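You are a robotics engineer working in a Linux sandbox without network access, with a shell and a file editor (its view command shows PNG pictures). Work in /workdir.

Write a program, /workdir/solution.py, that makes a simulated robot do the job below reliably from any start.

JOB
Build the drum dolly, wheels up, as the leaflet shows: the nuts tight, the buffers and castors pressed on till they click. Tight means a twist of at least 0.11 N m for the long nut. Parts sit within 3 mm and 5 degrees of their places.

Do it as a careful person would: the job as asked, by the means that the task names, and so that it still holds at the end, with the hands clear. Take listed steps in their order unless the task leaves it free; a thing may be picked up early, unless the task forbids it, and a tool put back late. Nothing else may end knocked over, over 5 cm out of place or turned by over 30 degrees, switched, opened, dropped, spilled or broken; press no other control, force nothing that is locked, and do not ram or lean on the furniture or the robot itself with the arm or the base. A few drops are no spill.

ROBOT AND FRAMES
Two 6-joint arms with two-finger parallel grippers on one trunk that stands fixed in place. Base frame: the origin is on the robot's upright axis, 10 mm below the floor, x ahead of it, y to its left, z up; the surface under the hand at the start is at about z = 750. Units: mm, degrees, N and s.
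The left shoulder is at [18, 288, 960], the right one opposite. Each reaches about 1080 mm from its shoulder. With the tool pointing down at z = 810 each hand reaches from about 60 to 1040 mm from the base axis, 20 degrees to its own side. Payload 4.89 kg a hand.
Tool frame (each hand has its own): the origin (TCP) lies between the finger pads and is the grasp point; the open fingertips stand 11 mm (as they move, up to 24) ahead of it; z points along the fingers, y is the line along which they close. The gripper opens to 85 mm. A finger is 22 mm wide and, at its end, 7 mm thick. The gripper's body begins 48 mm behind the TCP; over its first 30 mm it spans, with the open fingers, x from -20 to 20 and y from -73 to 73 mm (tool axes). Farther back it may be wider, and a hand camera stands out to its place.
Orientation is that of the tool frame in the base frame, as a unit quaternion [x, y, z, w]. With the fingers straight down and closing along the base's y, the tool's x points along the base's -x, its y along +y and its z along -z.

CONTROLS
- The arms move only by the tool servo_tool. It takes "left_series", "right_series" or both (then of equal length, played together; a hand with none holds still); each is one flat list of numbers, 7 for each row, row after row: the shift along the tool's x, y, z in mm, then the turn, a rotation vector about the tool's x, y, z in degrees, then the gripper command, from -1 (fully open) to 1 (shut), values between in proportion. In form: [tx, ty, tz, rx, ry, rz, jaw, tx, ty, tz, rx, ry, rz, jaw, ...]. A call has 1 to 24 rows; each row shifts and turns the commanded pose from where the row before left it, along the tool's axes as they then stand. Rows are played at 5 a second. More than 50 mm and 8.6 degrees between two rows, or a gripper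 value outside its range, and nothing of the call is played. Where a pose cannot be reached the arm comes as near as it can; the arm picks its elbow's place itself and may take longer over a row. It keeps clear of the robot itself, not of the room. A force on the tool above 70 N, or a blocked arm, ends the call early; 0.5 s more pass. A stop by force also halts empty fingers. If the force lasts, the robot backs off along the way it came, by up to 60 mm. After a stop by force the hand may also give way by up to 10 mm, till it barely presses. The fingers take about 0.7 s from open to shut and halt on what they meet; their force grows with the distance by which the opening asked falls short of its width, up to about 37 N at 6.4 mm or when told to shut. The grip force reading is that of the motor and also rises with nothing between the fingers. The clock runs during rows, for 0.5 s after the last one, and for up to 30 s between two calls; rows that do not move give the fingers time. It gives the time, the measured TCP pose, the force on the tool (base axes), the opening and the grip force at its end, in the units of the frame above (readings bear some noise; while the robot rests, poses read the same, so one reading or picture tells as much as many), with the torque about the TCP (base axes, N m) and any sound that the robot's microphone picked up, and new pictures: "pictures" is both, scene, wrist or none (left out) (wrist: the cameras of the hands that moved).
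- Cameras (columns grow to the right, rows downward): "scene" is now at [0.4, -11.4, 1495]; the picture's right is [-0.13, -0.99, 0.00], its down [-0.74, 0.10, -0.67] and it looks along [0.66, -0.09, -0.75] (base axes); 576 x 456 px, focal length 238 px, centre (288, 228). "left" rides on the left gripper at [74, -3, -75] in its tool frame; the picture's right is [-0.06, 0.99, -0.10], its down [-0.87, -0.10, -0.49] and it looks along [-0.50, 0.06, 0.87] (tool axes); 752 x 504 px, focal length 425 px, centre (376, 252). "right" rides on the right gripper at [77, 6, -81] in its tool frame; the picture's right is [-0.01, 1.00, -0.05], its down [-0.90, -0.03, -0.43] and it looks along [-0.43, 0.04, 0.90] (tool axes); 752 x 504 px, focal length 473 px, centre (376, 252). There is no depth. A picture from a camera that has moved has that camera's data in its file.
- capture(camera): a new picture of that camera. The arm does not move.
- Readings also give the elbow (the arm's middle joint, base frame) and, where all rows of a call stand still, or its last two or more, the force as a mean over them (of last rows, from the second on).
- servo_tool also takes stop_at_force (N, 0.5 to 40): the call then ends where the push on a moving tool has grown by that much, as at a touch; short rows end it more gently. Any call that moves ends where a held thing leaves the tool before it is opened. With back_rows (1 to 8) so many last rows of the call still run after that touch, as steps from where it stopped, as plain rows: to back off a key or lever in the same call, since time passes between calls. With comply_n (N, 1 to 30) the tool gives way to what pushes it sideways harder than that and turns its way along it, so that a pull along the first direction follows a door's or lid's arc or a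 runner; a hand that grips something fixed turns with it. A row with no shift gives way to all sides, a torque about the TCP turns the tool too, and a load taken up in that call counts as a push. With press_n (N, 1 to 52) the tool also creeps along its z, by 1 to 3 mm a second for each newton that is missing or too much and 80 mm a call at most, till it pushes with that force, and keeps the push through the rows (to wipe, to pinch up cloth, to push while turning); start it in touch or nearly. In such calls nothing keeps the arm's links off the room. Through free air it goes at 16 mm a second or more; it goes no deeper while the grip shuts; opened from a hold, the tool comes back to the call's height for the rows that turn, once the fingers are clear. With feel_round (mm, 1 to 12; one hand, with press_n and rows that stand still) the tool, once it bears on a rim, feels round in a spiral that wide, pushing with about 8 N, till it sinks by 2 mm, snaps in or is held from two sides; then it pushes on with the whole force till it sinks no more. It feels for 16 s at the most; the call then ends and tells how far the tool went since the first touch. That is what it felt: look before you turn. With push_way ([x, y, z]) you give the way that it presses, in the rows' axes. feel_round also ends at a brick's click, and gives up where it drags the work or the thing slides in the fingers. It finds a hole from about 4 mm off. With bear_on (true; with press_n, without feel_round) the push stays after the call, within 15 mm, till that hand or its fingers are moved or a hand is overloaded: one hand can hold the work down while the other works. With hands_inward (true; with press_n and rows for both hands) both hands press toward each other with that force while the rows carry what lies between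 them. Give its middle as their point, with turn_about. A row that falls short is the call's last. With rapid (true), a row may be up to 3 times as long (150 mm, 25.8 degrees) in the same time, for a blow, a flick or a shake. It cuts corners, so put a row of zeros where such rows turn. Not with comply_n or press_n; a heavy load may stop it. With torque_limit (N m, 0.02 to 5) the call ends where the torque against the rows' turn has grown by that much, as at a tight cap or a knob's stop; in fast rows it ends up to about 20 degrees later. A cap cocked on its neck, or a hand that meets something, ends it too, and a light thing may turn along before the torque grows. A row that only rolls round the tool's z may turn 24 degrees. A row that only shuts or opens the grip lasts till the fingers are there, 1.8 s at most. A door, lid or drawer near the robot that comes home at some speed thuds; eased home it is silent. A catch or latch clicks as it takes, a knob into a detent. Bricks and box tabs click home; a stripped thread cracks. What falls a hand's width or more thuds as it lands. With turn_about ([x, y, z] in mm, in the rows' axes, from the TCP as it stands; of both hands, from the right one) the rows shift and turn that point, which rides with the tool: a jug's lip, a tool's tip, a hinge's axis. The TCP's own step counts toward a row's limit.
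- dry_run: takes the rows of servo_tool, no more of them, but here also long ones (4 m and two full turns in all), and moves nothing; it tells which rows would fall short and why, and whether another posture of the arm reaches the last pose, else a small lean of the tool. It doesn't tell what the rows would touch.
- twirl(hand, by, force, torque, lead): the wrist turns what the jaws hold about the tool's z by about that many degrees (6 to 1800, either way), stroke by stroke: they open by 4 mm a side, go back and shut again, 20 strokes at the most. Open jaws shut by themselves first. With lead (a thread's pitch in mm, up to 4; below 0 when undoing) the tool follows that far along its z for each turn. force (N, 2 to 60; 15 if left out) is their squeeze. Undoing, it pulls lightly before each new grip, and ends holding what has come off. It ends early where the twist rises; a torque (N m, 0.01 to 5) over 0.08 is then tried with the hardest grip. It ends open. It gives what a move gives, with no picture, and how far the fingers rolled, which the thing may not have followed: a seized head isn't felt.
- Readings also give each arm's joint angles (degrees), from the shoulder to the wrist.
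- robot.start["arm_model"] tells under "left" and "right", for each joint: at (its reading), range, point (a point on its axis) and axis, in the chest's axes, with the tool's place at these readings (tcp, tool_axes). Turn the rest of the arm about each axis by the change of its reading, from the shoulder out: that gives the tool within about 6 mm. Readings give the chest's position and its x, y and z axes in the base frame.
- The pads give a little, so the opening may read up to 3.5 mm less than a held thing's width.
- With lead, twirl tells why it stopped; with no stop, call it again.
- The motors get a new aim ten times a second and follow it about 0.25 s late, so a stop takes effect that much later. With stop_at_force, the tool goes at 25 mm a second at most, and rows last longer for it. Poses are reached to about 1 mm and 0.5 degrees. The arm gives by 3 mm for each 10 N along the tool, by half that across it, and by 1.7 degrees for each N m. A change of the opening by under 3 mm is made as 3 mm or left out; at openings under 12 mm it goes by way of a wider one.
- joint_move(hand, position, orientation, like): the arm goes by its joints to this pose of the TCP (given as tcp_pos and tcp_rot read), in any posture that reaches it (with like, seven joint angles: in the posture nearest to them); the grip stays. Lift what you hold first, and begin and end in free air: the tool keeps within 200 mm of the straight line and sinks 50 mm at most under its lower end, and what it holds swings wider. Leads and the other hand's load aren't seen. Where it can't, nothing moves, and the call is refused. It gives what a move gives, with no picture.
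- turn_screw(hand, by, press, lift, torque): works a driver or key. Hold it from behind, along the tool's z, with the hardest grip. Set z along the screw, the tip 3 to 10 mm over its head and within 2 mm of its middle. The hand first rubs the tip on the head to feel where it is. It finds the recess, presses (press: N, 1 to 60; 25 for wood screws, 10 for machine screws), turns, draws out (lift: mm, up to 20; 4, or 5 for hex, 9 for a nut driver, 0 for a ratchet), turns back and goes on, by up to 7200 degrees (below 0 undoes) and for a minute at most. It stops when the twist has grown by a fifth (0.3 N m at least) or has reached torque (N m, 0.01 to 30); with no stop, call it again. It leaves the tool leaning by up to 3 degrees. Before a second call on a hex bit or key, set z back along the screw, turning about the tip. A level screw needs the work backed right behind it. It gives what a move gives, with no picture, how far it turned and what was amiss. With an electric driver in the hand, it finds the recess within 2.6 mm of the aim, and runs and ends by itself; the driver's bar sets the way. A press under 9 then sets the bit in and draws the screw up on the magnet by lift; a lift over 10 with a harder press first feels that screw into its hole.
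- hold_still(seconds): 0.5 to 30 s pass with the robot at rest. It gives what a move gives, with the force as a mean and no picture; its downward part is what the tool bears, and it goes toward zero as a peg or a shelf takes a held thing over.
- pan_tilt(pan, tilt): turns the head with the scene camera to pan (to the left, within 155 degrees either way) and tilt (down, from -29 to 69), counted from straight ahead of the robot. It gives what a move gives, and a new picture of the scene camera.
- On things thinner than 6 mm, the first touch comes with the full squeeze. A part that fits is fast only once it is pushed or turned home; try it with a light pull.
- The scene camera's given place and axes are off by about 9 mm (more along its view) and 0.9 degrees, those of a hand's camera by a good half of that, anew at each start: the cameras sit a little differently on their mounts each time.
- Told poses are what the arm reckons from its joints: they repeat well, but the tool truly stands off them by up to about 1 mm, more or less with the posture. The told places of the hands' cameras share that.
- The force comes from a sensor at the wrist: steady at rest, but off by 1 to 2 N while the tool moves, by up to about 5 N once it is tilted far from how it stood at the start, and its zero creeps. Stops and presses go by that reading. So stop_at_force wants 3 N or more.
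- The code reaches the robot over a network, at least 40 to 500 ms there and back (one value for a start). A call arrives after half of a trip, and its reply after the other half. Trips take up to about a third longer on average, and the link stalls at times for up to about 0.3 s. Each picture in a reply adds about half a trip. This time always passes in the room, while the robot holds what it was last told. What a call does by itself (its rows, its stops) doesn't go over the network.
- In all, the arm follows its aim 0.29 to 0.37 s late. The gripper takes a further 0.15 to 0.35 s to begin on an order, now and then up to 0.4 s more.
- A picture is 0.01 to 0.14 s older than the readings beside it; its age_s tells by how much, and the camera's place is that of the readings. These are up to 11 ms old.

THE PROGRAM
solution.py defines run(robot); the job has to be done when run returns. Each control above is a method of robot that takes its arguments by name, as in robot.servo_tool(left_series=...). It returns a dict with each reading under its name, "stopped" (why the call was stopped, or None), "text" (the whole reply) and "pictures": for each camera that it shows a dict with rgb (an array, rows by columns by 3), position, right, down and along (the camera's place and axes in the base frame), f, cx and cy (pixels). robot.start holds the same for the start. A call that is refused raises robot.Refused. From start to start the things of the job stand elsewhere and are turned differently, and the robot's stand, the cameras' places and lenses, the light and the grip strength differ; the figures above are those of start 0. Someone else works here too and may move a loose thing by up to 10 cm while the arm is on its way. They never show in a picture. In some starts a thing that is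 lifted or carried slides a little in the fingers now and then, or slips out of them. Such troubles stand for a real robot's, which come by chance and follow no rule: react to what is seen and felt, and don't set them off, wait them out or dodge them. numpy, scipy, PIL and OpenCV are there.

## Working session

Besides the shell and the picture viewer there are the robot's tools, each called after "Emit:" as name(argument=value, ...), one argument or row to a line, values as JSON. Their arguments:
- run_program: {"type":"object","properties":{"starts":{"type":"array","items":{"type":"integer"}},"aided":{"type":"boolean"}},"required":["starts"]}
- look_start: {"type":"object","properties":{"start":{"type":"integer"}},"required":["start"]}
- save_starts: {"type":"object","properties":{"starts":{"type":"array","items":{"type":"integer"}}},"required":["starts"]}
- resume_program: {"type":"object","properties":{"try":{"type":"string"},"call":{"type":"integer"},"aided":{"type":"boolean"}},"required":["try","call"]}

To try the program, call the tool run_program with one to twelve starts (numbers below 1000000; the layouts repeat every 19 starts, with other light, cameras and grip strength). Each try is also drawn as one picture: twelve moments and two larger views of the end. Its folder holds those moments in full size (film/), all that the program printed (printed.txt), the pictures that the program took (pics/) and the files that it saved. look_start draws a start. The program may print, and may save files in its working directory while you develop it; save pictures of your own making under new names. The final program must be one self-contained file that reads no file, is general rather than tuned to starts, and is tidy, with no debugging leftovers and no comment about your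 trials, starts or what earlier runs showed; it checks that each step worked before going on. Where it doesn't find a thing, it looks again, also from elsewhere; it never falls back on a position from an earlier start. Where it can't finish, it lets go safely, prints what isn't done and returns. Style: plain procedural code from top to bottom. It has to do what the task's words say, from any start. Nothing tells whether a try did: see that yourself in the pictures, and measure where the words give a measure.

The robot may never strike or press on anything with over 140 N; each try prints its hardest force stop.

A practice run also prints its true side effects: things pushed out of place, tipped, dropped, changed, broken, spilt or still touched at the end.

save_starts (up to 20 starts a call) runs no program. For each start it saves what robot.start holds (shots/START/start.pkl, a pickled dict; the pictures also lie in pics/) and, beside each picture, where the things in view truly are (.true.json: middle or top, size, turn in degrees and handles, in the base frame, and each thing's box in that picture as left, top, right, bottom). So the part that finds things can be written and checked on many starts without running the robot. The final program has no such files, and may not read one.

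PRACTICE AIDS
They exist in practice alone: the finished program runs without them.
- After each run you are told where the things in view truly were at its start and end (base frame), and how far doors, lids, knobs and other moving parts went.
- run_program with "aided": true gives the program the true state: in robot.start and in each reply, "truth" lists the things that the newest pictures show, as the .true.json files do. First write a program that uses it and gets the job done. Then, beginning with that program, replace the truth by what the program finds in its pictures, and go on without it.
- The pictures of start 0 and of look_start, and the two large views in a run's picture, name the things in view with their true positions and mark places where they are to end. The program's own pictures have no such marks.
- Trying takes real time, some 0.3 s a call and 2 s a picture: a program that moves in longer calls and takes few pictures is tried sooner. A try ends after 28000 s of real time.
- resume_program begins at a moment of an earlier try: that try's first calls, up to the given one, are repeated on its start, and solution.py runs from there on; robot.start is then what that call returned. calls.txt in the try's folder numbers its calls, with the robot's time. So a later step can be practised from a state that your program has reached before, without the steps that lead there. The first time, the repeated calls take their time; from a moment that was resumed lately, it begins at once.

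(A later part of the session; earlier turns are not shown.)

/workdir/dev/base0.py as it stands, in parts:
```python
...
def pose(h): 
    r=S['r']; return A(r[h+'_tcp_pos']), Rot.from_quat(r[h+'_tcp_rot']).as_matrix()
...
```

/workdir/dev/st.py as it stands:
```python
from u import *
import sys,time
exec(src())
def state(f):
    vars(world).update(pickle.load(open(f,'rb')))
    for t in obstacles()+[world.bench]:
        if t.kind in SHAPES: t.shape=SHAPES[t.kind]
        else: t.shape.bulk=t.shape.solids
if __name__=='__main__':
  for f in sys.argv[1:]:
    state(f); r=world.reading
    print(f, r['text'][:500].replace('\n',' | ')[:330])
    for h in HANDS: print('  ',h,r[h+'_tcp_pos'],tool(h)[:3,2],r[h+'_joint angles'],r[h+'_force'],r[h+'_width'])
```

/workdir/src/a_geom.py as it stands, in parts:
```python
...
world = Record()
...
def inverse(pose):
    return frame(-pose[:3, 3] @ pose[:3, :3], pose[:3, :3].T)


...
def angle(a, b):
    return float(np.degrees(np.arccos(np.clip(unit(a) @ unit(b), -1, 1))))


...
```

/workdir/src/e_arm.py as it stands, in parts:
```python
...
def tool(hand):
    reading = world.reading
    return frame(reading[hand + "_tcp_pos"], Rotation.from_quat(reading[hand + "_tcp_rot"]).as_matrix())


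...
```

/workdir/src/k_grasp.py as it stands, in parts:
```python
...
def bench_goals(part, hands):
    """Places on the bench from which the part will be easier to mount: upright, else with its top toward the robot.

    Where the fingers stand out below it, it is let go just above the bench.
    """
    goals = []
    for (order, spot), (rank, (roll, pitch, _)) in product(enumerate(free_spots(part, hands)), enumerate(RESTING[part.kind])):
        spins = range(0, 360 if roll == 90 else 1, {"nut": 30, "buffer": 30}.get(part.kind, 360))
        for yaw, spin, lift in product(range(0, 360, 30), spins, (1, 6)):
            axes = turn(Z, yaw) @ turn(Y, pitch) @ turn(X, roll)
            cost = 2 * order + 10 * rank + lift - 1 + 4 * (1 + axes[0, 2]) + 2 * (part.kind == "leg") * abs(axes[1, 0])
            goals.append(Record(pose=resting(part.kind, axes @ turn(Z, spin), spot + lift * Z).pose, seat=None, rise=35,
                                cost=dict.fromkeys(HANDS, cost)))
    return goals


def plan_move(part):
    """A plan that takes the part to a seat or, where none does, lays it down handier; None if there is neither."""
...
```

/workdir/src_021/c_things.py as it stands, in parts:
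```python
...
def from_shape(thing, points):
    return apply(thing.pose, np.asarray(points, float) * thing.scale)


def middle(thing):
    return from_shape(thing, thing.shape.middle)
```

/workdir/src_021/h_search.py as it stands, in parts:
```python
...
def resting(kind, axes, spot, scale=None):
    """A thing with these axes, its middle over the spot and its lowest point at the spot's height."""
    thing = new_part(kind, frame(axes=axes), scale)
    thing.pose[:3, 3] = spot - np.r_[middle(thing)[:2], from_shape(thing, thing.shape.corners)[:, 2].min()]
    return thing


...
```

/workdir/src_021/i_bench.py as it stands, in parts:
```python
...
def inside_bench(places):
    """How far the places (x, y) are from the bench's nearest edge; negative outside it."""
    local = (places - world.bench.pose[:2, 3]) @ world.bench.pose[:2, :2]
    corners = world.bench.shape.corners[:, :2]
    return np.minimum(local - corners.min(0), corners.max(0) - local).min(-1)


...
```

```bash
cd /workdir && cat dev/trace.py | head -120; cat dev/u.py; cat dev/gp.py; cat src/j_parts.py | sed -n 1,259p
```

```text
# ======== TRACE (development only)
import pickle, time, functools, traceback
np.set_printoptions(precision=1, suppress=True, linewidth=200)
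class Spy:
    def __init__(s,robot): s.r=robot; s.start=robot.start; s.Refused=robot.Refused; s.n=0; s.truth=robot.start.get('truth',[]); s.t=0
    def __getattr__(s,name):
        def f(**k):
            s.n+=1; r=getattr(s.r,name)(**k); s.t=r.get('t',s.t)
            if r.get('truth'): s.truth=r['truth']
            extra={a:b for a,b in r.items() if not a.startswith(('left_','right_','chest','head','left joints','right joints')) and a not in('text','pictures','truth','t','stops so far') and not a.startswith('stopped in') and b}
            if 'stopped' in extra: extra['stopped']=extra['stopped'][:110]
            if extra: print('      [%d %s t=%s]'%(s.n,name,r.get('t')),str(extra)[:300])
            return r
        return f
def P(*a): print('#%d t%.0f'%(world.robot.n,world.robot.t),*a)
def tru(part,at=None):
    at=middle(part) if at is None else at
    T=[t for t in world.robot.truth if part.kind in t['name']]
    if not T: return ''
    t=min(T,key=lambda t:length(np.array(t['centre'])-at))
    c=from_shape(part,part.shape.corners); z=np.array([c[:,2].min(),c[:,2].max()])
    return 'TRUE d=%s dz=%s yaw %s tilt %s'%(at-t['centre'],z-t['foot_top_z'],t['yaw'],t['tilt']) if length(at-t['centre'])<25 else 'TRUE ?'
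def desc(p): return '%s %s yaw %.1f tilt %.1f'%(p.kind,middle(p),heading(p.pose[:,0]),angle(p.pose[:3,2],Z))
def hs(h): r=world.reading; return '%s F%s w%s'%(tool(h)[:3,3],np.array(r[h+'_force']),r[h+'_width'])
def after(name,f):
    g=globals()[name]
    @functools.wraps(g)
    def w(*a,**k):
        r=g(*a,**k)
        try: f(r,*a,**k)
        except Exception: traceback.print_exc()
        return r
    globals()[name]=w
def before(name,f):
    g=globals()[name]
    @functools.wraps(g)
    def w(*a,**k):
        f(*a,**k); return g(*a,**k)
    globals()[name]=w
def shot(name,view,things):
    c=project(view,middle(things[0]))[0]; half=130; k=2; x0,y0=int(c[0])-half,int(c[1])-half
    im=cv2.resize(cv2.warpAffine(view.rgb[:,:,::-1].copy(),np.float32([[1,0,-x0],[0,1,-y0]]),(2*half,2*half)),None,fx=k,fy=k,interpolation=cv2.INTER_CUBIC)
    for t in things:
        for u,v in project(view,visible_edges(t,view,obstacles(t))[0])[0]: cv2.circle(im,(int((u-x0+.5)*k),int((v-y0+.5)*k)),1,(0,255,0),-1)
    cv2.imwrite('d%04d_%s.jpg'%(world.robot.n,name),im[::-1,::-1])
LAST=Record(score=0)
def _fit(r,*a,**k): LAST.score=r
after('fit',_fit)
BF=[]; ML=[]
after('best_fit',lambda r,*a,**k:ML.append(r))
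after('best_fit',lambda r,*a,**k:BF.append(r) or BF.__delitem__(slice(0,-2)))
after('find_pan',lambda r,*a:P('find_pan %.2f'%r.score))
after('plan_nudge',lambda r,p:P('NUDGE',r and (r[0],r[1][:3,3],r[2])))
after('low_route',lambda r,*a:setattr(LAST,'low',r if a[-1]>100 else 0))
after('clear_path',lambda r,h,w,*a:w is getattr(LAST,'low',0) and not r and (P('LOW ROUTE FAILED'),setattr(world,'dgoal',w[-1]),dump('route')))
def _view(r,hand): r.n=world.robot.n; LAST.view=r
after('snap',_view)
def dump(tag):
    pickle.dump({k:v for k,v in vars(world).items() if k not in('robot','reading','views')}|{'reading':{k:v for k,v in world.reading.items() if k!='pictures'}},open('w%04d_%s.pkl'%(world.robot.n,tag),'wb'))
after('learn_bench',lambda r,v:P('bench z %.1f scale %.3f pan %.2f leaflet %.2f'%(world.table,world.scale,world.pan.score,world.leaflet.score),desc(world.pan),np.ptp(world.bench.shape.corners,axis=0)))
def _stock(r,*a,**k):
    P('stock',{k:missing(k) for k in ORDER},[(w.kind,round(w.score,2)) for w in world.woodwork]); dump('stock')
    print('    ',' | '.join('%s %s %.2f%s'%(p.kind,middle(p).round(),p.score,'' if p.flat else ' ASKEW') for p in world.parts if not p.done))
after('take_stock',_stock)
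after('refit',lambda r,t,v,**k:P('   refit',r,'%.2f %.2f'%(BF[0].score,BF[1].score),len(v),desc(t),tru(t)))
def _ins(r,p,*a,**k): P('inspect',desc(p),tru(p)); shot('ins_'+p.kind,LAST.view,[p]); dump('ins')
after('inspect',_ins)
after('bore_evidence',lambda r,n,e,v:P('   bore',e,'%.1f'%r))
after('plan_move',lambda r,p:P('plan NONE') if not r else P('plan',r.hand,'seat',r.goal.seat,'yaw',getattr(r.goal,'yaw',None),'cost %.1f lean %.0f width %.1f'%(r.cost,angle((p.pose@inverse(r.grip))[:3,2],-Z),r.width),np.array(r.openings),'point in tool',apply(r.grip,r.point*p.scale)))
after('grip',lambda r,h,p,w:P('grip',hs(h),'wanted',p[:3,3],'%.1f'%w))
def _ml0(h,v):
    del ML[:]; LAST.grip=world.loads[h].grip; world.dv=Record(**{**vars(v),'tensor':None}); world.dt=world.robot.truth; dump('load'); del world.dv,world.dt
before('measure_load',_ml0)
def _ml(r,h,v,*a):
    l=world.loads[h]; P('load w%.1f moved'%opening(h),apply(l.grip,l.part.shape.middle)-apply(LAST.grip,l.part.shape.middle),'turn',LAST.grip[:3,:3]@turn_between(LAST.grip,l.grip),'scores',' '.join('%.2f'%b.score for b in ML),'by ',desc(l.part),tru(l.part)); shot('load_'+l.part.kind,v,[l.part,world.pan])
after('measure_load',_ml)
after('settle',lambda r,h,p:P('settle',hs(h),'off',tool(h)[:3,3]-p[:3,3],turn_between(p,tool(h))))
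after('push_down',lambda r,h,f,s,**k:P('push',f,'%.1fs'%s,k,hs(h)))
def _cs(r,p,*a): P('seated %.2f'%BF[-1].score,BF[-1].pose[:3,3]-seat_pose(p.kind,p.seat)[:3,3],desc(p),tru(p)); shot('seat_'+p.kind,LAST.view,[p,world.pan])
after('check_seat',_cs)
def _done(r,p): P('=== DONE',p.kind,p.seat,'real %.0f'%(time.time()-T0)); dump('done')
after('fasten',_done)
class Stop(BaseException): pass
_init=Trouble.__init__
def _tr(s,msg):
    Exception.__init__(s,msg); P('!!! TROUBLE',msg,'last fit %.2f'%LAST.score,[f.name for f in traceback.extract_stack()[-12:-1] if f.name not in('w','run','<module>','_run_code','_run_module_as_main')]); dump('trouble'); LAST.troubles=getattr(LAST,'troubles',0)+1
    if LAST.troubles>MAXT: raise Stop
Trouble.__init__=_tr
_run=run
def run(robot):
    global T0; T0=time.time(); LAST.troubles=0
    try: _run(Spy(robot))
    except Stop: pass
    print(' '*3000)
    P('END troubles',LAST.troubles,'real %.0f'%(time.time()-T0))
import numpy as np, cv2, json, glob, pickle, os
from scipy.spatial.transform import Rotation as Rot
np.set_printoptions(precision=2, suppress=True, linewidth=160)
def load(f):
    f=f[:-4] if f.endswith('.png') else f
    d=json.load(open(f+'.json')); d['rgb']=cv2.imread(f+'.png')[:,:,::-1].copy(); d['name']=os.path.basename(f)
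    return d
def ray(d,u,v,rot=False):
    if rot: u,v=751-u,503-v
    w=np.array(d['along'])+np.array(d['right'])*(u+.5-d['cx'])/d['f']+np.array(d['down'])*(v+.5-d['cy'])/d['f']
    return np.array(d['position']),w/np.linalg.norm(w)
def tri(rays):
    M=sum(np.eye(3)-np.outer(w,w) for o,w in rays); b=sum((np.eye(3)-np.outer(w,w))@o for o,w in rays)
    return np.linalg.solve(M,b)
CAL1={'left':[-3.23,3.14,-0.22,0.06,0.44,0.46],'right':[3.84,3.87,1.16,0.02,0.24,0.23]}
def loadc(f,cal=CAL1):
    d=load(f); x=np.array(cal['left' if 'left' in d['name'] else 'right'])
    R=np.array([d['right'],d['down'],d['along']]).T
    d['position']=np.array(d['position'])+R@x[:3]; R=R@Rot.from_rotvec(x[3:],degrees=True).as_matrix()
    d['right'],d['down'],d['along']=R.T; return d
def plane(d,o,ex,ey,xr,yr,k=8,grid=5):
    xs=np.arange(xr[0],xr[1],1/k);ys=np.arange(yr[1],yr[0],-1/k)
    P=np.array(o)+xs[None,:,None]*np.array(ex)+ys[:,None,None]*np.array(ey)-d['position']
    z=P@d['along']; im=cv2.remap(d['rgb'][:,:,::-1].copy(),(P@d['right']/z*d['f']+d['cx']-.5).astype('f4'),(P@d['down']/z*d['f']+d['cy']-.5).astype('f4'),cv2.INTER_CUBIC)
    for x in range(-500,500,grid):
        for y in range(-500,500,grid):
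            if xr[0]<=x<xr[1] and yr[0]<y<=yr[1]: cv2.circle(im,(int((x-xr[0])*k),int((yr[1]-y)*k)),1,(0,255,255) if x and y else (0,0,255),-1)
        if x%(2*grid)==0:
            cv2.putText(im,str(x),(int((x-xr[0])*k)-8,12),0,.4,(0,255,0));cv2.putText(im,str(x),(0,int((yr[1]-x)*k)+4),0,.4,(0,255,0))
    return im
def tile(ims,cols,out):
    H=max(i.shape[0] for i in ims);W=max(i.shape[1] for i in ims)
    M=np.zeros(((len(ims)+cols-1)//cols*H,cols*W,3),np.uint8)
    for k,im in enumerate(ims): M[k//cols*H:k//cols*H+im.shape[0],k%cols*W:k%cols*W+im.shape[1]]=im
    cv2.imwrite(out,M)
def hit(d,u,v,z):
    o,w=ray(d,u,v); return o+w*(z-o[2])/w[2]
def src(*names):
    return ''.join(open(f).read() for f in sorted(glob.glob('/workdir/src/*.py')) if not names or os.path.basename(f)[0] in names)
def draw(G,view,things,others=(),half=None,k=3,at=None):
    if half is None:
        x0=y0=0; im=view.rgb[:,:,::-1]
    else:
        c=G['project'](view,G['middle'](things[0]) if at is None else np.array(at,float))[0]; x0,y0=int(c[0])-half,int(c[1])-half
        im=cv2.warpAffine(view.rgb[:,:,::-1].copy(),np.float32([[1,0,-x0],[0,1,-y0]]),(2*half,2*half))
    im=cv2.resize(im,None,fx=k,fy=k,interpolation=cv2.INTER_CUBIC)
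    for t in things:
        p=G['visible_edges'](t,view,[o for o in others if o is not t])[0]
        for u,v in G['project'](view,p)[0]: cv2.circle(im,(int((u-x0+.5)*k),int((v-y0+.5)*k)),1 if k>1.5 else 0,(0,255,0),-1)
    return im
def case(G,i):
    V,truth,st,mounts,sp=pickle.load(open(f'/workdir/data/c{i}.pkl','rb'))
    for v in V:
        v.tensor=G['edge_tensor'](v.rgb)
        for s in v.screens: s.shape=G['FINGER']
    w=G['world']; w.mounts=mounts; w.arms={h:G['read_arm'](st,h) for h in G['HANDS']}; w.reading=st
    return V,truth,sp
from u import *
import sys,time
exec(src())
for i in map(int,sys.argv[1:]):
    V,truth,st,mounts,sp=pickle.load(open(f'/workdir/data/c{i}.pkl','rb'))
    world.arms={h:read_arm(st,h) for h in HANDS}; world.reading=st
    vars(world).update(pickle.load(open(f'../data/w{i}.pkl','rb')))
    for t in obstacles()+[world.bench]:
        if t.kind in SHAPES: t.shape=SHAPES[t.kind]; t.moves=0; t.failures=0
        else: t.shape.bulk=t.shape.solids
    world.dice=np.random.default_rng(0); world.jaws=dict.fromkeys(HANDS,85); world.loads=dict.fromkeys(HANDS)
    print('== layout',i)
    for kind in ORDER:
        out=[]
        for n in range(10):
            try: part=next_part(kind)
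            except Trouble: break
            t0=time.time(); at=middle(part)
            seats=seat_goals(part)
            try: plan=plan_move(part)
            except Trouble: plan=None
            if not plan:
                out.append('NONE@%d,%d(%.0fs)'%(at[0],at[1],time.time()-t0)); part.seat=seats[0].seat
            else:
                out.append('%s%s %.0f L%.0f%s(%.0fs)'%(plan.hand[0],plan.goal.seat if plan.goal.seat is not None else 'BENCH@%d,%d'%(at[0],at[1]),plan.cost,angle((part.pose@inverse(plan.grip))[:3,2],-Z),' y%d'%plan.goal.yaw if kind=='castor' and plan.goal.seat is not None else '',time.time()-t0))
                part.seat=plan.goal.seat; part.pose=plan.goal.pose
            if part.seat is not None: part.pose=seat_pose(kind,part.seat); part.done=True
        print('  ',kind,' | '.join(out),flush=True)
# ---------------------------------------------------------------- finding the parts

ORDER = ("leg", "washer", "nut", "buffer", "castor")

# The share of a part's edges that must be seen for it to count as found.
FOUND = {"leg": 0.58, "buffer": 0.5, "washer": 0.55, "castor": 0.38, "nut": 0.42, "pan": 0.5}

# Kinds that the same cue points to.
SORTS = (("leg",), ("buffer",), ("castor", "nut", "washer"))


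def missing(kind):
    return 4 - sum(part.kind == kind for part in world.parts)


def seated(kind):
    return {part.seat: part for part in world.parts if part.kind == kind and part.seat is not None}


def seat_pose(kind, seat):
    """Where the part sits on the pan once it is home."""
    if kind == "castor":
        leg = seated("leg")[seat]
        return frame(from_shape(leg, [SOCKET_AT, 0, SOCKET_TOP]), turn(Z, heading(leg.pose[:, 0])))
    radius, degrees = (122.2, 90 * seat) if kind == "buffer" else (72, 90 * seat + 45)
    height = PAN_TOP + {"washer": LEG_TOP, "nut": LEG_TOP + WASHER_TOP + NUT_HALF}.get(kind, 0)
    return world.pan.pose @ frame(on_pan(radius, degrees, height) * world.scale, turn(Z, degrees))


def set_pan(pose):
    """The pan is now at this pose, and with it all that is on it."""
    for part in world.parts:
        if part.seat is not None:
            part.pose = pose @ inverse(world.pan.pose) @ part.pose
    world.pan.pose = pose


def joined(thing, riders):
    """A copy of the thing whose shape takes in the riders."""
    whole = new_part(thing.kind, thing.pose, thing.scale)
    if riders:
        whole.shape = union(thing.shape.solids + [solid(to_shape(thing, from_shape(rider, body.corners)))
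                                                  for rider in riders for body in rider.shape.solids])
    return whole


def refit(thing, views):
    """Updates a resting thing's pose from the views; False if they don't show it there.

    A single view tells neither its height nor its tilt, and little along the line of sight.
    How the round pan is turned shows best by the legs and buffers on it.
    """
    shift, tilt, axes = np.array([5.0, 5, 0]), np.array([0, 0, min(8, 300 / thing.shape.radius)]), np.eye(3)
    if len(views) == 1:
        sight = unit(views[0].pose[:3, 3] - middle(thing))
        shift, tilt, axes = shift * [sight[2] ** 2, 1, 0] / 15, tilt / 15, turn(Z, heading(sight))
    elif thing.kind in ORDER and thing.seat is None:
        shift[2], tilt[:2] = (0.5, 5 * (thing.kind == "castor")) if thing.flat else (3, 5)
    riders = [part for part in world.parts if thing is world.pan and part.done and part.kind in ("leg", "buffer")]
    whole = joined(thing, riders)
    near, far = (best_fit([copy(whole)], views, shift, tilt, start=start, others=obstacles(thing, *riders), axes=axes)
                 for start in (1.5, 4.5))
    seen = far if far.score > near.score + 0.03 else near
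    if seen.score < 0.7 * FOUND.get(thing.kind, 0.5):
        return False
    if thing is world.pan:
        set_pan(seen.pose)
    thing.pose = seen.pose
    return True


def refit_seat(kind, seat, views):
    """Updates the pan and, where a part of this kind bears on it, the leg at this seat; False if the pan is gone."""
    if not refit(world.pan, views):
        return False
    if kind in ("nut", "castor"):
        refit(seated("leg")[seat], views)
    return True


def supports(kind, spot):
    """The heights of the tops near the spot, each with the orientations that a part of this kind may have on it."""
    turns = resting_turns(kind, min(15, 400 / SHAPES[kind].radius))
    levels = {world.table: turns}
    for thing in tops():
        for body in thing.shape.solids:
            top = from_shape(thing, body.corners)[:, 2].max().round(1)
            if body.radius > 18 and gap_to([*spot[:2], top - 2], [thing]) < 12:
                levels[top] = turns
                if (kind, thing.kind) == ("castor", "block"):
                    levels[top - STEM * world.scale] = [turn(Z, yaw) for yaw in range(0, 360, 10)]
    return levels.items()


def identify(kind, spot, views, askew):
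    """The part of this kind that best explains the views near the spot, lying flat or, with `askew`, anyhow."""
    others, radius = obstacles(), SHAPES[kind].radius
    guesses = [guess for height, turns in supports(kind, spot) for guess in
               search([resting(kind, axes, np.r_[spot[:2], height]) for axes in turns], views, 12 + radius / 2)[:4]]
    tilt = 4 if kind == "castor" else 0
    flat = best_fit(guesses, views, (5, 5, 0.5), (tilt, tilt, 8), others=others)
    if not askew or flat.score > FOUND[kind] + 0.08:
        return flat
    guesses = search([resting(kind, axes, np.r_[spot[:2], world.table]) for axes in all_turns(kind)],
                     views[:4], 8 + radius / 2, np.arange(0, 64, 2.0), cell=2)[:16]
    leaning = best_fit([best_fit(guesses, views, 5, 10, start=3, others=others)], views, 5, 10, others=others)
    leaning.flat = False
    leaning.score -= 0.1 if kind in ("nut", "washer") else 0.03
    return max(flat, leaning, key=lambda part: part.score)


def try_spot(kinds, spot, views, askew=False, leniency=1.0):
    """Adds the part at the spot to the known ones, if it is one of these kinds."""
    views = best_views(views, spot, 5, [world.leaflet])
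    for kind in filter(missing, kinds if len(views) > 1 else ()):
        part = identify(kind, spot, views, askew)
        if (part.score > FOUND[kind] * leniency and gap_to(middle(part), obstacles()) > -1
                and all(length(middle(part) - middle(other)) > 12 for other in world.parts if other.kind == kind)):
            world.parts.append(part)
            return True
    return False


def likely_spots(kind, views):
    """Spots, the likeliest first, where the views show something like this kind that no known thing explains."""
    for view in views:
        explain(view)
    images, heights = [cue(view, kind) for view in views], (15, 45)
    charts = np.array([cv2.GaussianBlur(from_above(views, images, height, [world.leaflet]), (0, 0), 4)
                       for height in heights])
    ahead = (MAP - world.bench.pose[:2, 3]) @ world.bench.pose[:2, 0] - world.bench.shape.middle[0]
    on_a_top = abs(ahead) < np.ptp(world.bench.shape.corners[:, 0]) / 2
    chart, spots = charts.max(0) * on_a_top * np.interp(inside_bench(MAP), [-110, -40, 10, 25], [0, 0.4, 0.4, 1]), []
    while chart.max() > 0.03 and len(spots) < 16:
        spots.append(np.r_[peak(chart), world.table + heights[charts.argmax(0).flat[chart.argmax()]]])
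        chart[np.linalg.norm(MAP - spots[-1][:2], axis=2) < 28] = 0
    return spots


def find_flat_parts(views):
    for view in views:
        explain(view)
    for strip in world.woodwork:
        for rib in strip.shape.solids[1:]:
            try_spot(["washer"], from_shape(strip, rib.middle), views)
    for kinds in SORTS:
        barren, known = [], -1
        while any(map(missing, kinds)) and len(world.parts) > known:
            known = len(world.parts)
            for spot in likely_spots(kinds[0], views):
                fresh = all(length((spot - other)[:2]) > 12 for other in barren)
                if fresh and gap_to(spot, world.parts[known:]) > 40:
                    if not try_spot(kinds, spot, views):
                        barren.append(spot)


def hunt(kinds, views, leniency):
    """Takes closer looks at the spots that are still unexplained, for dim parts and those that lean on something."""
    visited = []
    while any(map(missing, kinds)) and len(visited) < 6:
        spots = [spot for spot in likely_spots(kinds[0], views)
                 if all(length((spot - other)[:2]) > 25 for other in visited)]
        if not spots:
            return
        visited.append(spots[0])
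        close = []
        for _ in range(3):
            close.append(look(spots[0], 210, unlike=close))
            explain(close[-1])
        views += close
        try_spot(kinds, spots[0], views, askew=True, leniency=leniency)


def fill_gaps(views):
    """Adds views till every part of the bench has been seen from several sides."""
    low, high = world.bench.shape.corners.min(0) + 55, world.bench.shape.corners.max(0) - 55
    probes = from_shape(world.bench, list(product(np.linspace(low[0], high[0], 5), np.linspace(low[1], high[1], 8), [15])))
    probes = [probe for probe in probes if gap_to(probe, [world.leaflet]) > 15]
    for _ in range(10):
        seen = [[view for view in best_views(views, probe, 3, [world.leaflet]) if length(view.pose[:3, 3] - probe) < 430]
                for probe in probes]
        worst = min(range(len(probes)), key=lambda k: len(seen[k]))
        if len(seen[worst]) == 3:
            return
        views.append(look(probes[worst], 270, unlike=seen[worst]))


def learn_bench(views):
    """Calibrates the cameras, and measures the bench, the leaflet and the kit's scale."""
    spots = np.vstack([calibrate(hand, [view for view in views if view.hand == hand]) for hand in HANDS])
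    world.cameras = {view.hand: inverse(tool(view.hand)) @ view.pose for view in views[-2:]}
    world.table = find_bench_height(spots)
    world.leaflet = find_leaflet(views, spots)
    world.pan = find_pan(views, np.arange(0.88, 1.16, 0.015))
    world.scale = world.pan.scale
    world.bench, world.wall = find_bench(views)


def take_stock(views, kind, leniency):
    """Finds the pan and all loose things anew; `kind` is the one being mounted."""
    if not refit(world.pan, best_views(views, middle(world.pan), 10)):
        pan = find_pan(views, [world.scale])
        quarters = round((heading(world.pan.pose[:, 0]) - heading(pan.pose[:, 0])) / 90)
        set_pan(pan.pose @ frame(axes=turn(Z, 90 * quarters)))
    fill_gaps(views)
    earlier, world.parts, world.woodwork = world.parts, [part for part in world.parts if part.done], []
    for view in views:
        explain(view)
    world.woodwork = find_woodwork(views)
    for seat in set(range(4)) - set(seated(kind)):
        adopt(kind, seat, views)
    find_flat_parts(views)
    for kinds in SORTS:
        hunt(kinds, views, leniency if kind in kinds else 1.0)
    for part, old in product(world.parts, earlier):
        if part.kind == old.kind and length(middle(part) - middle(old)) < 15:
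            part.failures = old.failures


def adopt(kind, seat, views):
    """Looks whether a part already stands on this seat."""
    place = shifted(seat_pose(kind, seat), PROUD[kind] * Z)
    guesses = [new_part(kind, place @ frame(axes=turn(Z, yaw))) for yaw in range(0, {"castor": 360, "nut": 60}.get(kind, 1), 15)]
    part = best_fit(guesses, best_views(views, middle(guesses[0]), 5), 3, (3, 3, 10), start=3, others=obstacles())
    if part.score > FOUND[kind] and length(part.pose[:3, 3] - place[:3, 3]) < 3 + PROUD[kind]:
        part.seat = seat
        world.parts.append(part)


def bore_evidence(nut, end, views):
    """Above zero if the views show a bore in that end of the nut, below zero if they show none."""
    bore = Record(shape=Record(**{**vars(nut.shape), "edges": ring(4.2, end * NUT_HALF * Z, end * Z)}),
                  pose=nut.pose, scale=nut.scale)
    return sum((agreement(bore, [view], obstacles(nut)) - 0.35) * len(visible_edges(bore, view, obstacles(nut))[0])
               * max(0, end * unit(to_shape(nut, view.pose[:3, 3]))[2] - 0.3) for view in views)


def inspect(part):
    """Measures a loose part and its neighbours from close by; of a nut, it also finds the open end."""
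    spot = middle(part)
    views, sides = [look(spot)], [Z]
    if part.kind == "nut" and abs(part.pose[2, 2]) < 0.9:
        nearer = np.sign(part.pose[:3, 2] @ (world.arms[views[0].hand].points[0] - spot))
        sides = [end * nearer * part.pose[:3, 2] + Z for end in (1, -1)]
    for side in sides:
        views.append(look(spot, side=side, unlike=views))
        if not refit(part, views):
            raise Trouble(f"a {part.kind} is no longer where it was")
        if part.kind == "nut":
            reversal = bore_evidence(part, 1, views) - bore_evidence(part, -1, views)
            if reversal > part.failures * world.dice.normal():
                part.pose = part.pose @ frame(axes=turn(X, 180))
            if abs(reversal) > 1 and not part.failures:
                break
    for thing in [world.pan, *world.woodwork, *world.parts]:
        if thing is not part and thing.seat is None and gap_to(from_shape(part, part.shape.corners), [thing]) < 25:
            refit(thing, views)
```

```bash
cd /workdir/dev && export OMP_NUM_THREADS=1 OPENBLAS_NUM_THREADS=1 && cat > lp.py <<'EOF'
from st import *
def face(p):
    up=p.pose[2,:3]; k=np.argmax(abs(up)); return '+-'[int(up[k]<0)]+'xyz'[k]
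for f in sys.argv[1:]:
    state('../runs/'+f); world.dice=np.random.default_rng(0)
    legs=[p for p in world.parts if p.kind=='leg' and p.seat is None and angle(p.pose[:3,2],Z)>20]
    print('==',f,[(middle(p),face(p),p.moves,p.failures) for p in legs])
    for p in legs:
        p.moves=0;p.failures=0
        for n in range(7):
            t0=time.time(); plan=plan_move(p)
            if not plan: print('   NONE',face(p),'%.0fs'%(time.time()-t0)); break
            a=angle((p.pose@inverse(plan.grip))[:3,2],-Z); f0=face(p); p.pose=plan.goal.pose
            print('   ',f0,'->',face(p),plan.hand,'seat',plan.goal.seat,'cost %.1f lean %.0f -> %.0f w%.0f'%(plan.cost,a,angle((p.pose@inverse(plan.grip))[:3,2],-Z),plan.width),middle(p),'%.0fs'%(time.time()-t0))
            if plan.goal.seat is not None: break
            p.pose=resting('leg',p.pose[:3,:3],np.r_[middle(p)[:2],world.table]).pose
EOF
python lp.py 023_start38/w0434_ins.pkl 023_start38/w0449_ins.pkl 023_start42/w0425_ins.pkl 023_start56/w0580_ins.pkl 023_start42/w0311_ins.pkl
```

```text
== 023_start38/w0434_ins.pkl [(array([604.57,  96.1 , 803.38]), '+x', 1, 0)]
    +x -> +x right seat None cost 10.2 lean 0 -> 0 w25 [608.    98.   803.45] 11s
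    +x -> +x right seat None cost 10.0 lean 0 -> 0 w25 [608.    98.   803.45] 12s
    +x -> +x right seat None cost 10.0 lean 0 -> 0 w25 [608.    98.   803.45] 12s
    +x -> +x right seat None cost 10.0 lean 0 -> 0 w25 [608.    98.   803.45] 12s
    +x -> +x right seat None cost 10.0 lean 0 -> 0 w25 [608.    98.   803.45] 12s
   NONE +x 12s
== 023_start38/w0449_ins.pkl [(array([608.69,  98.23, 803.  ]), '+x', 2, 0)]
    +x -> +x right seat None cost 10.0 lean 0 -> 0 w25 [608.    98.   803.45] 11s
    +x -> +x right seat None cost 10.0 lean 0 -> 0 w25 [608.    98.   803.45] 12s
    +x -> +x right seat None cost 10.0 lean 0 -> 0 w25 [608.    98.   803.45] 11s
    +x -> +x right seat None cost 10.0 lean 0 -> 0 w25 [608.    98.   803.45] 11s
    +x -> +x right seat None cost 10.0 lean 0 -> 0 w25 [608.    98.   803.45] 11s
   NONE +x 12s
== 023_start42/w0425_ins.pkl [(array([560.72, 248.35, 795.78]), '+x', 2, 3)]
    +x -> +x left seat None cost 10.1 lean 0 -> 0 w26 [562.   250.   795.92] 11s
    +x -> +x left seat None cost 10.0 lean 0 -> 0 w26 [562.   250.   795.92] 9s
    +x -> +x left seat None cost 10.0 lean 0 -> 0 w26 [562.   250.   795.92] 9s
    +x -> +x left seat None cost 10.0 lean 0 -> 0 w26 [562.   250.   795.92] 9s
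    +x -> +x left seat None cost 10.0 lean 0 -> 0 w26 [562.   250.   795.92] 9s
   NONE +x 9s
== 023_start56/w0580_ins.pkl [(array([698.05, 188.94, 801.94]), '+x', 5, 3)]
    +x -> +x left seat None cost 10.0 lean 0 -> 0 w25 [698.   188.   801.69] 9s
    +x -> +x left seat None cost 10.0 lean 0 -> 0 w25 [698.   188.   801.69] 9s
    +x -> +x left seat None cost 10.0 lean 0 -> 0 w25 [698.   188.   801.69] 10s
    +x -> +x left seat None cost 10.0 lean 0 -> 0 w25 [698.   188.   801.69] 10s
    +x -> +x left seat None cost 10.0 lean 0 -> 0 w25 [698.   188.   801.69] 10s
   NONE +x 10s
== 023_start42/w0311_ins.pkl [(array([953.73, 362.14, 753.91]), '-y', 0, 0)]
   NONE -y 6s
```

```bash
cd /workdir && cp -r src src_023 && cd dev && export OMP_NUM_THREADS=1 OPENBLAS_NUM_THREADS=1 && cat ed.py && python - <<'EOF'
p='/workdir/src/k_grasp.py'; s=open(p).read()
old='''            cost = 2 * order + 10 * rank + lift - 1 + 4 * (1 + axes[0, 2]) + 2 * (part.kind == "leg") * abs(axes[1, 0])
'''
new='''            cost = (2 * order + 10 * rank * (1 + part.moves) + lift - 1 + 4 * (1 + axes[0, 2])
                    + 2 * (part.kind == "leg") * abs(axes[1, 0]))
'''
assert old in s; open(p,'w').write(s.replace(old,new))
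EOF
python lp.py 023_start38/w0434_ins.pkl 023_start42/w0425_ins.pkl 023_start56/w0580_ins.pkl 023_start42/w0311_ins.pkl
```

```text
import re
def sub(f,a,b):
    s=open(f).read(); assert s.count(a)==1,(f,a,s.count(a)); open(f,'w').write(s.replace(a,b))
def func(f,name,new):
    s=open(f).read()
    m=re.search(r'^def '+name+r'\(.*?\n\n\n',s,re.S|re.M); assert m,(f,name)
    open(f,'w').write(s[:m.start()]+(new.strip('\n')+'\n\n\n' if new else '')+s[m.end():])
== 023_start38/w0434_ins.pkl [(array([604.57,  96.1 , 803.38]), '+x', 1, 0)]
    +x -> +x right seat None cost 10.2 lean 0 -> 0 w25 [608.    98.   803.45] 11s
    +x -> +z right seat None cost 16.1 lean 30 -> 60 w25 [590.   166.   762.14] 35s
    +z -> +z left seat 1 cost 4.4 lean 0 -> 0 w25 [625.75 -56.98 788.29] 0s
== 023_start42/w0425_ins.pkl [(array([560.72, 248.35, 795.78]), '+x', 2, 3)]
    +x -> +x left seat None cost 10.1 lean 0 -> 0 w26 [562.   250.   795.92] 11s
    +x -> +z left seat None cost 13.8 lean 30 -> 60 w26 [562.   250.   758.52] 20s
    +z -> +z left seat 0 cost 1.9 lean 0 -> 0 w26 [720.61  -9.54 780.38] 0s
== 023_start56/w0580_ins.pkl [(array([698.05, 188.94, 801.94]), '+x', 5, 3)]
    +x -> +x left seat None cost 10.0 lean 0 -> 0 w25 [698.   188.   801.69] 10s
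    +x -> +z left seat None cost 15.0 lean 30 -> 60 w25 [698.   188.   765.88] 27s
    +z -> +z left seat 0 cost 2.7 lean 0 -> 0 w25 [723.78  25.57 786.7 ] 0s
== 023_start42/w0311_ins.pkl [(array([953.73, 362.14, 753.91]), '-y', 0, 0)]
   NONE -y 6s
```

```bash
cd /workdir && grep -n "TROUBLE\|END\|NUDGE\|NONE\|DROP\|plan \|=== DONE" runs/023_start42/printed.txt | cut -c1-170 | head -150
```

```text
9:#60 t158 plan left seat 2 yaw 0 cost 2.2 lean 0 width 25.9 [39.9 39.9] point in tool [-0.  0. 18.]
19:#79 t195 === DONE leg 2 real 316
23:#83 t203 plan left seat 1 yaw 0 cost 2.5 lean 0 width 25.9 [39.9 39.9] point in tool [-0. -0. 18.]
33:#101 t239 === DONE leg 1 real 367
37:#105 t246 plan left seat 0 yaw 0 cost 1.8 lean 0 width 25.9 [39.9 39.9] point in tool [-0. -0. 18.]
40:#113 t264 DROP leg [664.6  71.8 818.9] r 122 h 78
41:#115 t268 !!! TROUBLE rehearsed drop last fit 0.75 ['mount_one', 'advance', 'thread_on', 'travel', 'go']
51:#182 t428 plan left seat None yaw None cost 34.8 lean 30 width 15.9 [24.9 29.9] point in tool [-4. -0. 17.]
57:#197 t478 plan left seat None yaw None cost 14.0 lean 30 width 25.9 [39.9 39.9] point in tool [ 0. -0. 18.]
63:#213 t541 plan left seat 3 yaw 0 cost 3.4 lean 0 width 25.9 [39.9 39.9] point in tool [ 0. -0. 18.]
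73:#232 t583 === DONE leg 3 real 868
77:#236 t591 plan left seat 0 yaw 0 cost 7.8 lean 23 width 25.9 [39.9 39.9] point in tool [ 0.   0.  21.2]
81:#245 t616 !!! TROUBLE the left hand was stopped: stopped in row 5 (left hand): the held thing left the tool; the commanded pose is now the measured one last fit 0.78 [
88:#311 t772 plan NONE
91:#315 t786 plan NONE
94:#319 t801 NUDGE ('left', array([960.8, 296.7, 776.1]), array([-8.3, 30.9,  0. ]))
95:#324 t817 !!! TROUBLE a leg could not be taken from where it lay last fit 0.70 ['mount_one', 'advance']
102:#391 t973 plan left seat None yaw None cost 57.4 lean 24 width 15.9 [29.9 29.9] point in tool [ 0.  0. 20.]
108:#408 t1017 plan left seat None yaw None cost 29.2 lean 30 width 15.9 [29.9 29.9] point in tool [ 4.  0. 17.]
114:#425 t1064 plan left seat None yaw None cost 11.9 lean 0 width 25.9 [39.9 39.9] point in tool [-0.  0. 18.]
120:#440 t1112 plan left seat None yaw None cost 11.8 lean 0 width 25.9 [39.9 39.9] point in tool [-0.  0. 18.]
126:#455 t1152 plan left seat None yaw None cost 11.7 lean 15 width 25.9 [39.9 39.9] point in tool [ 0.  0. 18.]
132:#470 t1193 plan NONE
135:#474 t1220 plan NONE
138:#478 t1243 NUDGE ('left', array([561.8, 175.5, 801.3]), array([ 0., 32.,  0.]))
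139:#483 t1255 !!! TROUBLE a leg could not be taken from where it lay last fit 0.82 ['mount_one', 'advance']
146:#550 t1412 plan left seat None yaw None cost 14.2 lean 15 width 25.9 [39.9 39.9] point in tool [-0. -0. 18.]
152:#565 t1462 plan left seat None yaw None cost 11.4 lean 15 width 25.9 [39.9 39.9] point in tool [ 0. -0. 18.]
158:#580 t1502 plan left seat None yaw None cost 14.7 lean 30 width 25.9 [39.9 39.9] point in tool [-0.  0. 18.]
164:#595 t1556 plan left seat None yaw None cost 10.4 lean 0 width 25.9 [39.9 39.9] point in tool [ 0. -0. 18.]
170:#610 t1592 plan left seat None yaw None cost 12.4 lean 0 width 25.9 [39.9 39.9] point in tool [ 0. -0. 18.]
176:#625 t1634 plan NONE
179:#629 t1656 plan NONE
182:#633 t1687 NUDGE ('left', array([606.6, 237.9, 801.5]), array([-30.9,   8.3,   0. ]))
183:#638 t1699 !!! TROUBLE a leg could not be taken from where it lay last fit 0.83 ['mount_one', 'advance']
190:#704 t1844 plan left seat None yaw None cost 13.7 lean 30 width 25.9 [39.9 39.9] point in tool [ 0.  0. 18.]
196:#720 t1887 plan left seat None yaw None cost 10.0 lean 0 width 25.9 [39.9 39.9] point in tool [ 0.  0. 18.]
202:#735 t1922 plan left seat None yaw None cost 10.0 lean 0 width 25.9 [39.9 39.9] point in tool [ 0.  0. 18.]
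208:#750 t1958 plan left seat None yaw None cost 10.0 lean 0 width 25.9 [39.9 39.9] point in tool [-0.  0. 18.]
212:#758 t1982 !!! TROUBLE the left hand was stopped: stopped in row 5 (left hand): the held thing left the tool; the commanded pose is now the measured one last fit 0.80
221:#826 t2132 plan left seat None yaw None cost 26.6 lean 38 width 15.9 [24.9 24.9] point in tool [-4.  0. 17.]
226:#842 t2173 !!! TROUBLE a leg is no longer where it was last fit 0.13 ['mount_one', 'advance', 'inspect']
234:#906 t2321 plan left seat 0 yaw 0 cost 1.8 lean 0 width 25.9 [39.9 39.9] point in tool [ 0. -0. 18.]
244:#924 t2356 === DONE leg 0 real 3493
249:#928 t2363 plan left seat 3 yaw 30 cost 1.9 lean 0 width 25.9 [39.9 39.9] point in tool [ 0.   0.  19.5]
258:#946 t2399 === DONE washer 3 real 3561
263:#950 t2406 plan left seat 0 yaw -60 cost 3.4 lean 0 width 25.9 [39.9 39.9] point in tool [ 0.   0.  19.5]
272:#967 t2450 === DONE washer 0 real 3643
277:#971 t2456 plan left seat 2 yaw 150 cost 3.2 lean 0 width 25.9 [39.9 39.9] point in tool [ 0.   0.  19.5]
280:#979 t2484 DROP washer [622.2 -18.  825.6] r 43 h 85
281:#981 t2487 !!! TROUBLE rehearsed drop last fit 0.77 ['mount_one', 'advance', 'thread_on', 'travel', 'go']
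289:#1048 t2639 plan right seat None yaw None cost 23.1 lean 14 width 25.9 [39.9 39.9] point in tool [ 0.   0.  22.5]
291:#1054 t2681 !!! TROUBLE the jaws shut to 0 mm instead of 26 mm last fit 0.85 ['mount_one', 'advance', 'pick', 'grip']
299:#1120 t2820 plan left seat 2 yaw 120 cost 2.2 lean 0 width 25.9 [39.9 39.9] point in tool [ 0.   0.  19.5]
308:#1139 t2862 === DONE washer 2 real 4578
313:#1143 t2869 plan left seat None yaw None cost 25.2 lean 14 width 25.9 [39.9 39.9] point in tool [ 0.  -0.  22.5]
315:#1149 t2910 !!! TROUBLE the jaws shut to 0 mm instead of 26 mm last fit 0.78 ['mount_one', 'advance', 'pick', 'grip']
323:#1216 t3061 plan right seat 1 yaw -150 cost 18.0 lean 15 width 25.9 [39.9 34.9] point in tool [-4.  -0.  22.5]
332:#1235 t3115 === DONE washer 1 real 5298
338:#1240 t3126 plan left seat 3 yaw 150 cost 14.5 lean 52 width 19.4 [33.4 33.4] point in tool [-8. -0. 16.]
360:#1279 t3349 === DONE nut 3 real 5735
366:#1283 t3357 plan right seat 0 yaw -120 cost 14.1 lean 45 width 19.4 [33.4 33.4] point in tool [-4.  -0.  21.2]
388:#1320 t3569 === DONE nut 0 real 6163
394:#1325 t3581 plan left seat 2 yaw 60 cost 22.1 lean 30 width 19.4 [33.4 33.4] point in tool [-8.  -0.  18.5]
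399:#1337 t3608 DROP nut [623.4 -14.2 836.4] r 45 h 96
400:#1339 t3611 !!! TROUBLE rehearsed drop last fit 0.67 ['mount_one', 'advance', 'thread_on', 'travel', 'go']
410:#1404 t3751 plan right seat 1 yaw -60 cost 2.7 lean 0 width 16.9 [30.9 30.9] point in tool [ 4.  0. 16.]
430:#1438 t3951 === DONE nut 1 real 6756
436:#1443 t3963 plan left seat None yaw None cost 2.0 lean 0 width 19.4 [33.4 33.4] point in tool [-0.  0. 17.]
444:#1458 t3992 plan left seat 2 yaw 90 cost 15.9 lean 45 width 19.4 [33.4 33.4] point in tool [ 8.  -0.  18.5]
464:#1492 t4185 === DONE nut 2 real 7169
468:#1497 t4196 plan right seat 1 yaw -60 cost 1.1 lean 0 width 43.0 [57. 57.] point in tool [ 0.   0.  13.6]
471:#1505 t4214 DROP buffer [683.   68.3 803.9] r 122 h 63
472:#1507 t4218 !!! TROUBLE rehearsed drop last fit 0.85 ['mount_one', 'advance', 'thread_on', 'travel', 'go']
480:#1578 t4384 plan right seat 1 yaw -90 cost 2.8 lean 23 width 43.0 [57. 57.] point in tool [ 0.  -0.  13.6]
483:#1587 t4407 !!! TROUBLE a buffer no longer lies in the jaws as it was taken last fit 0.33 ['mount_one', 'advance', 'thread_on', 'measure_load']
491:#1661 t4573 plan right seat 0 yaw 30 cost 1.1 lean 0 width 43.0 [57. 57.] point in tool [ 0.   0.  13.6]
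508:#1691 t4628 === DONE buffer 0 real 7662
512:#1695 t4635 plan right seat 2 yaw -150 cost 1.9 lean 0 width 43.0 [57. 57.] point in tool [ 0.   0.  13.6]
528:#1726 t4692 === DONE buffer 2 real 7742
532:#1731 t4703 plan left seat 3 yaw 120 cost 1.0 lean 0 width 43.0 [57. 57.] point in tool [ 0.   0.  13.6]
536:#1739 t4721 !!! TROUBLE the left hand was stopped: stopped in row 17 (left hand): the held thing left the tool; the commanded pose is now the measured one last fit 0.
543:#1811 t4890 plan left seat None yaw None cost 20.5 lean 30 width 43.0 [57. 57.] point in tool [ 4.  -0.  18.6]
547:#1819 t4937 !!! TROUBLE the left hand was stopped: stopped in row 24 (left hand): the held thing left the tool; the commanded pose is now the measured one last fit 0.
556:#1890 t5100 plan right seat 1 yaw -30 cost 3.8 lean 30 width 43.0 [57. 57.] point in tool [-0.  -0.  13.6]
572:#1921 t5163 === DONE buffer 1 real 8285
574:#1921 t5163 !!! TROUBLE a buffer is nowhere to be seen last fit 0.75 ['mount_one', 'next_part']
579:#1981 t5280 !!! TROUBLE a buffer is nowhere to be seen last fit 0.44 ['mount_one', 'next_part']
584:#2043 t5416 !!! TROUBLE a buffer is nowhere to be seen last fit 0.43 ['mount_one', 'next_part']
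589:#2103 t5542 !!! TROUBLE a buffer is nowhere to be seen last fit 0.35 ['mount_one', 'next_part']
595:#2165 t5672 !!! TROUBLE a buffer is nowhere to be seen last fit 0.36 ['mount_one', 'next_part']
600:#2225 t5800 !!! TROUBLE a buffer is nowhere to be seen last fit 0.42 ['mount_one', 'next_part']
605:#2284 t5923 !!! TROUBLE a buffer is nowhere to be seen last fit 0.43 ['mount_one', 'next_part']
610:#2345 t6054 !!! TROUBLE a buffer is nowhere to be seen last fit 0.33 ['mount_one', 'next_part']
615:#2404 t6178 !!! TROUBLE a buffer is nowhere to be seen last fit 0.41 ['mount_one', 'next_part']
620:#2463 t6304 !!! TROUBLE a buffer is nowhere to be seen last fit 0.51 ['mount_one', 'next_part']
624:#2468 t6327 END troubles 25 real 9319
```

```bash
cd /workdir && sed -n 530,556p runs/023_start42/printed.txt | cut -c1-260; cd dev; python st.py ../runs/023_start42/w1739_trouble.pkl ../runs/023_start42/w1819_trouble.pkl; python - <<'EOF'
from st import *
state('../runs/023_start42/w1819_trouble.pkl')
print(from_shape(world.bench,world.bench.shape.corners), world.table, middle(world.pan))
print(inside_bench(tool('left')[:2,3]))
EOF
```

```text
#1731 t4703    refit True 0.64 0.64 2 buffer [835.9 342.8 750.7] yaw -2.5 tilt 0.0 TRUE ?
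#1731 t4703 inspect buffer [835.9 342.8 750.7] yaw -2.5 tilt 0.0 TRUE ?
#1731 t4703 plan left seat 3 yaw 120 cost 1.0 lean 0 width 43.0 [57. 57.] point in tool [ 0.   0.  13.6]
#1734 t4709    refit True 0.79 0.79 1 buffer [836.1 342.9 750.7] yaw -2.5 tilt 0.0 TRUE ?
#1737 t4715 grip [835.9 342.7 765.8] F[ 1.5 -1.7  1.5] w43.2 wanted [836.1 342.9 766. ] 43.0
      [1739 servo_tool t=4720.8] {'stopped': 'stopped in row 17 (left hand): the held thing left the tool; the commanded pose is now the measured one'}
#1739 t4721 !!! TROUBLE the left hand was stopped: stopped in row 17 (left hand): the held thing left the tool; the commanded pose is now the measured one last fit 0.79 ['mount_one', 'advance', 'thread_on', 'travel', 'go', 'go', 'move']
Setback: the left hand was stopped: stopped in row 17 (left hand): the held thing left the tool; the commanded pose is now the measured one
#1773 t4766    refit True 0.66 0.66 9 pan [649.4 -49.  770.4] yaw -14.9 tilt 0.0 TRUE d=[-0.6  0.   0.4] dz=[-0.4  0.3] yaw -105.0 tilt 0
#1806 t4875 stock {'leg': 0, 'washer': 0, 'nut': 0, 'buffer': 0, 'castor': 0} [('block', np.float64(0.89)), ('strip', np.float64(0.72))]
     buffer [628. 176. 750.] 0.76 | castor [ 925. -306.  753.] 0.58 | castor [ 654. -285.  754.] 0.60 | castor [ 582. -351.  754.] 0.61 | castor [ 745. -291.  753.] 0.56 | buffer [691.  61. 787.] 0.60 ASKEW
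#1811 t4890    refit True 0.68 0.68 2 buffer [628.2 176.4 750.7] yaw -1.6 tilt 180.0 TRUE d=[-0.8  0.4 -0.3] dz=[-0.5 -0.1] yaw -65.0 tilt 180
#1811 t4890 inspect buffer [628.2 176.4 750.7] yaw -1.6 tilt 180.0 TRUE d=[-0.8  0.4 -0.3] dz=[-0.5 -0.1] yaw -65.0 tilt 180
#1811 t4890 plan left seat None yaw None cost 20.5 lean 30 width 43.0 [57. 57.] point in tool [ 4.  -0.  18.6]
#1814 t4924    refit True 0.64 0.64 1 buffer [628.1 175.8 750.7] yaw -1.6 tilt 180.0 TRUE d=[-0.9 -0.2 -0.3] dz=[-0.5 -0.1] yaw -65.0 tilt 180
#1817 t4930 grip [622.2 173.7 766.4] F[ 2.7 -2.   2. ] w43.9 wanted [623. 173. 767.] 43.0
      [1819 servo_tool t=4937.4] {'stopped': 'stopped in row 24 (left hand): the held thing left the tool; the commanded pose is now the measured one'}
#1819 t4937 !!! TROUBLE the left hand was stopped: stopped in row 24 (left hand): the held thing left the tool; the commanded pose is now the measured one last fit 0.64 ['mount_one', 'advance', 'set_down', 'travel', 'go', 'go', 'move']
Setback: the left hand was stopped: stopped in row 24 (left hand): the held thing left the tool; the commanded pose is now the measured one
      [1820 servo_tool t=4938.6] {'heard': 'thud'}
#1853 t4982    refit True 0.66 0.66 8 pan [649.3 -48.9 770.4] yaw -14.9 tilt 0.0 TRUE d=[-0.7  0.1  0.4] dz=[-0.4  0.3] yaw -105.0 tilt 0
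#1886 t5090 stock {'leg': 0, 'washer': 0, 'nut': 0, 'buffer': 1, 'castor': 0} [('block', np.float64(0.85)), ('strip', np.float64(0.72))]
     castor [ 926. -306.  753.] 0.56 | castor [ 655. -285.  753.] 0.58 | castor [ 745. -291.  753.] 0.52 | castor [ 582. -351.  754.] 0.59 | buffer [691.  61. 787.] 0.64 ASKEW
#1890 t5100    refit True 0.69 0.69 2 buffer [690.7  61.  786.9] yaw 6.9 tilt 28.1 TRUE d=[-1.3 -0.  -0.1] dz=[ 4.  -6.4] yaw 94.0 tilt 28
#1890 t5100    refit True 0.72 0.72 2 pan [649.8 -48.5 770.4] yaw -14.7 tilt 0.0 TRUE d=[-0.2  0.5  0.4] dz=[-0.4  0.3] yaw -105.0 tilt 0
#1890 t5100 inspect buffer [690.7  61.  786.9] yaw 6.9 tilt 28.1 TRUE d=[-1.3 -0.  -0.1] dz=[ 4.  -6.4] yaw 94.0 tilt 28
#1890 t5100 plan right seat 1 yaw -30 cost 3.8 lean 30 width 43.0 [57. 57.] point in tool [-0.  -0.  13.6]
../runs/023_start42/w1739_trouble.pkl t: 4720.8 | left_tcp_pos: [709.5, 136.8, 848.7] | left_tcp_rot: [0.093, 0.996, 0.001, 0.002] | left_force: [0.8, -2.2, 0.9] | left_ft_torque: [0.31, 0.12, -0.05] | left_width: 17.9 | left_grip_force: 2.2 | left_joint angles: [12.7, 37.9, 0.0, 83.7, 121.7, 90.2, 2.0] | left_elbow: [313.2, 356.1, 1296.2] | right_tcp_pos: [428.9, -
   left [709.5, 136.8, 848.7] [ 0.  0. -1.] [12.7, 37.9, 0.0, 83.7, 121.7, 90.2, 2.0] [0.8, -2.2, 0.9] 17.9
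   right [428.9, -479.4, 999.1] [-0. -0. -1.] [-30.2, -16.8, 0.0, 125.5, 108.8, 90.1, -30.0] [-0.2, 0.5, -0.8] 84.8
../runs/023_start42/w1819_trouble.pkl t: 4937.4 | left_tcp_pos: [602.6, 217.6, 804.1] | left_tcp_rot: [0.18, 0.886, 0.163, -0.396] | left_force: [1.4, -3.2, 2.5] | left_ft_torque: [0.04, 0.02, -0.17] | left_width: 25.5 | left_grip_force: 1.8 | left_joint angles: [13.6, 52.8, 0.0, 65.2, 69.1, 105.5, -2.3] | left_elbow: [388.2, 334.1, 1216.9] | right_tcp_pos: [428.0, 
   left [602.6, 217.6, 804.1] [-0.64  0.43 -0.63] [13.6, 52.8, 0.0, 65.2, 69.1, 105.5, -2.3] [1.4, -3.2, 2.5] 25.5
   right [428.0, -479.1, 1000.5] [ 0.  0. -1.] [-30.2, -17.1, 0.0, 125.5, 108.5, 89.9, -30.1] [-0.3, 0.4, -0.4] 84.8
[[ 519.9  -515.15  739.57]
 [ 519.9  -515.15  740.57]
 [ 444.55  391.73  739.57]
 [ 444.55  391.73  740.57]
 [1062.03 -470.1   739.57]
 [1062.03 -470.1   740.57]
 [ 986.68  436.78  739.57]
 [ 986.68  436.78  740.57]] 740.5726681539377 [649.35 -48.97 770.43]
143.09011618720345
```

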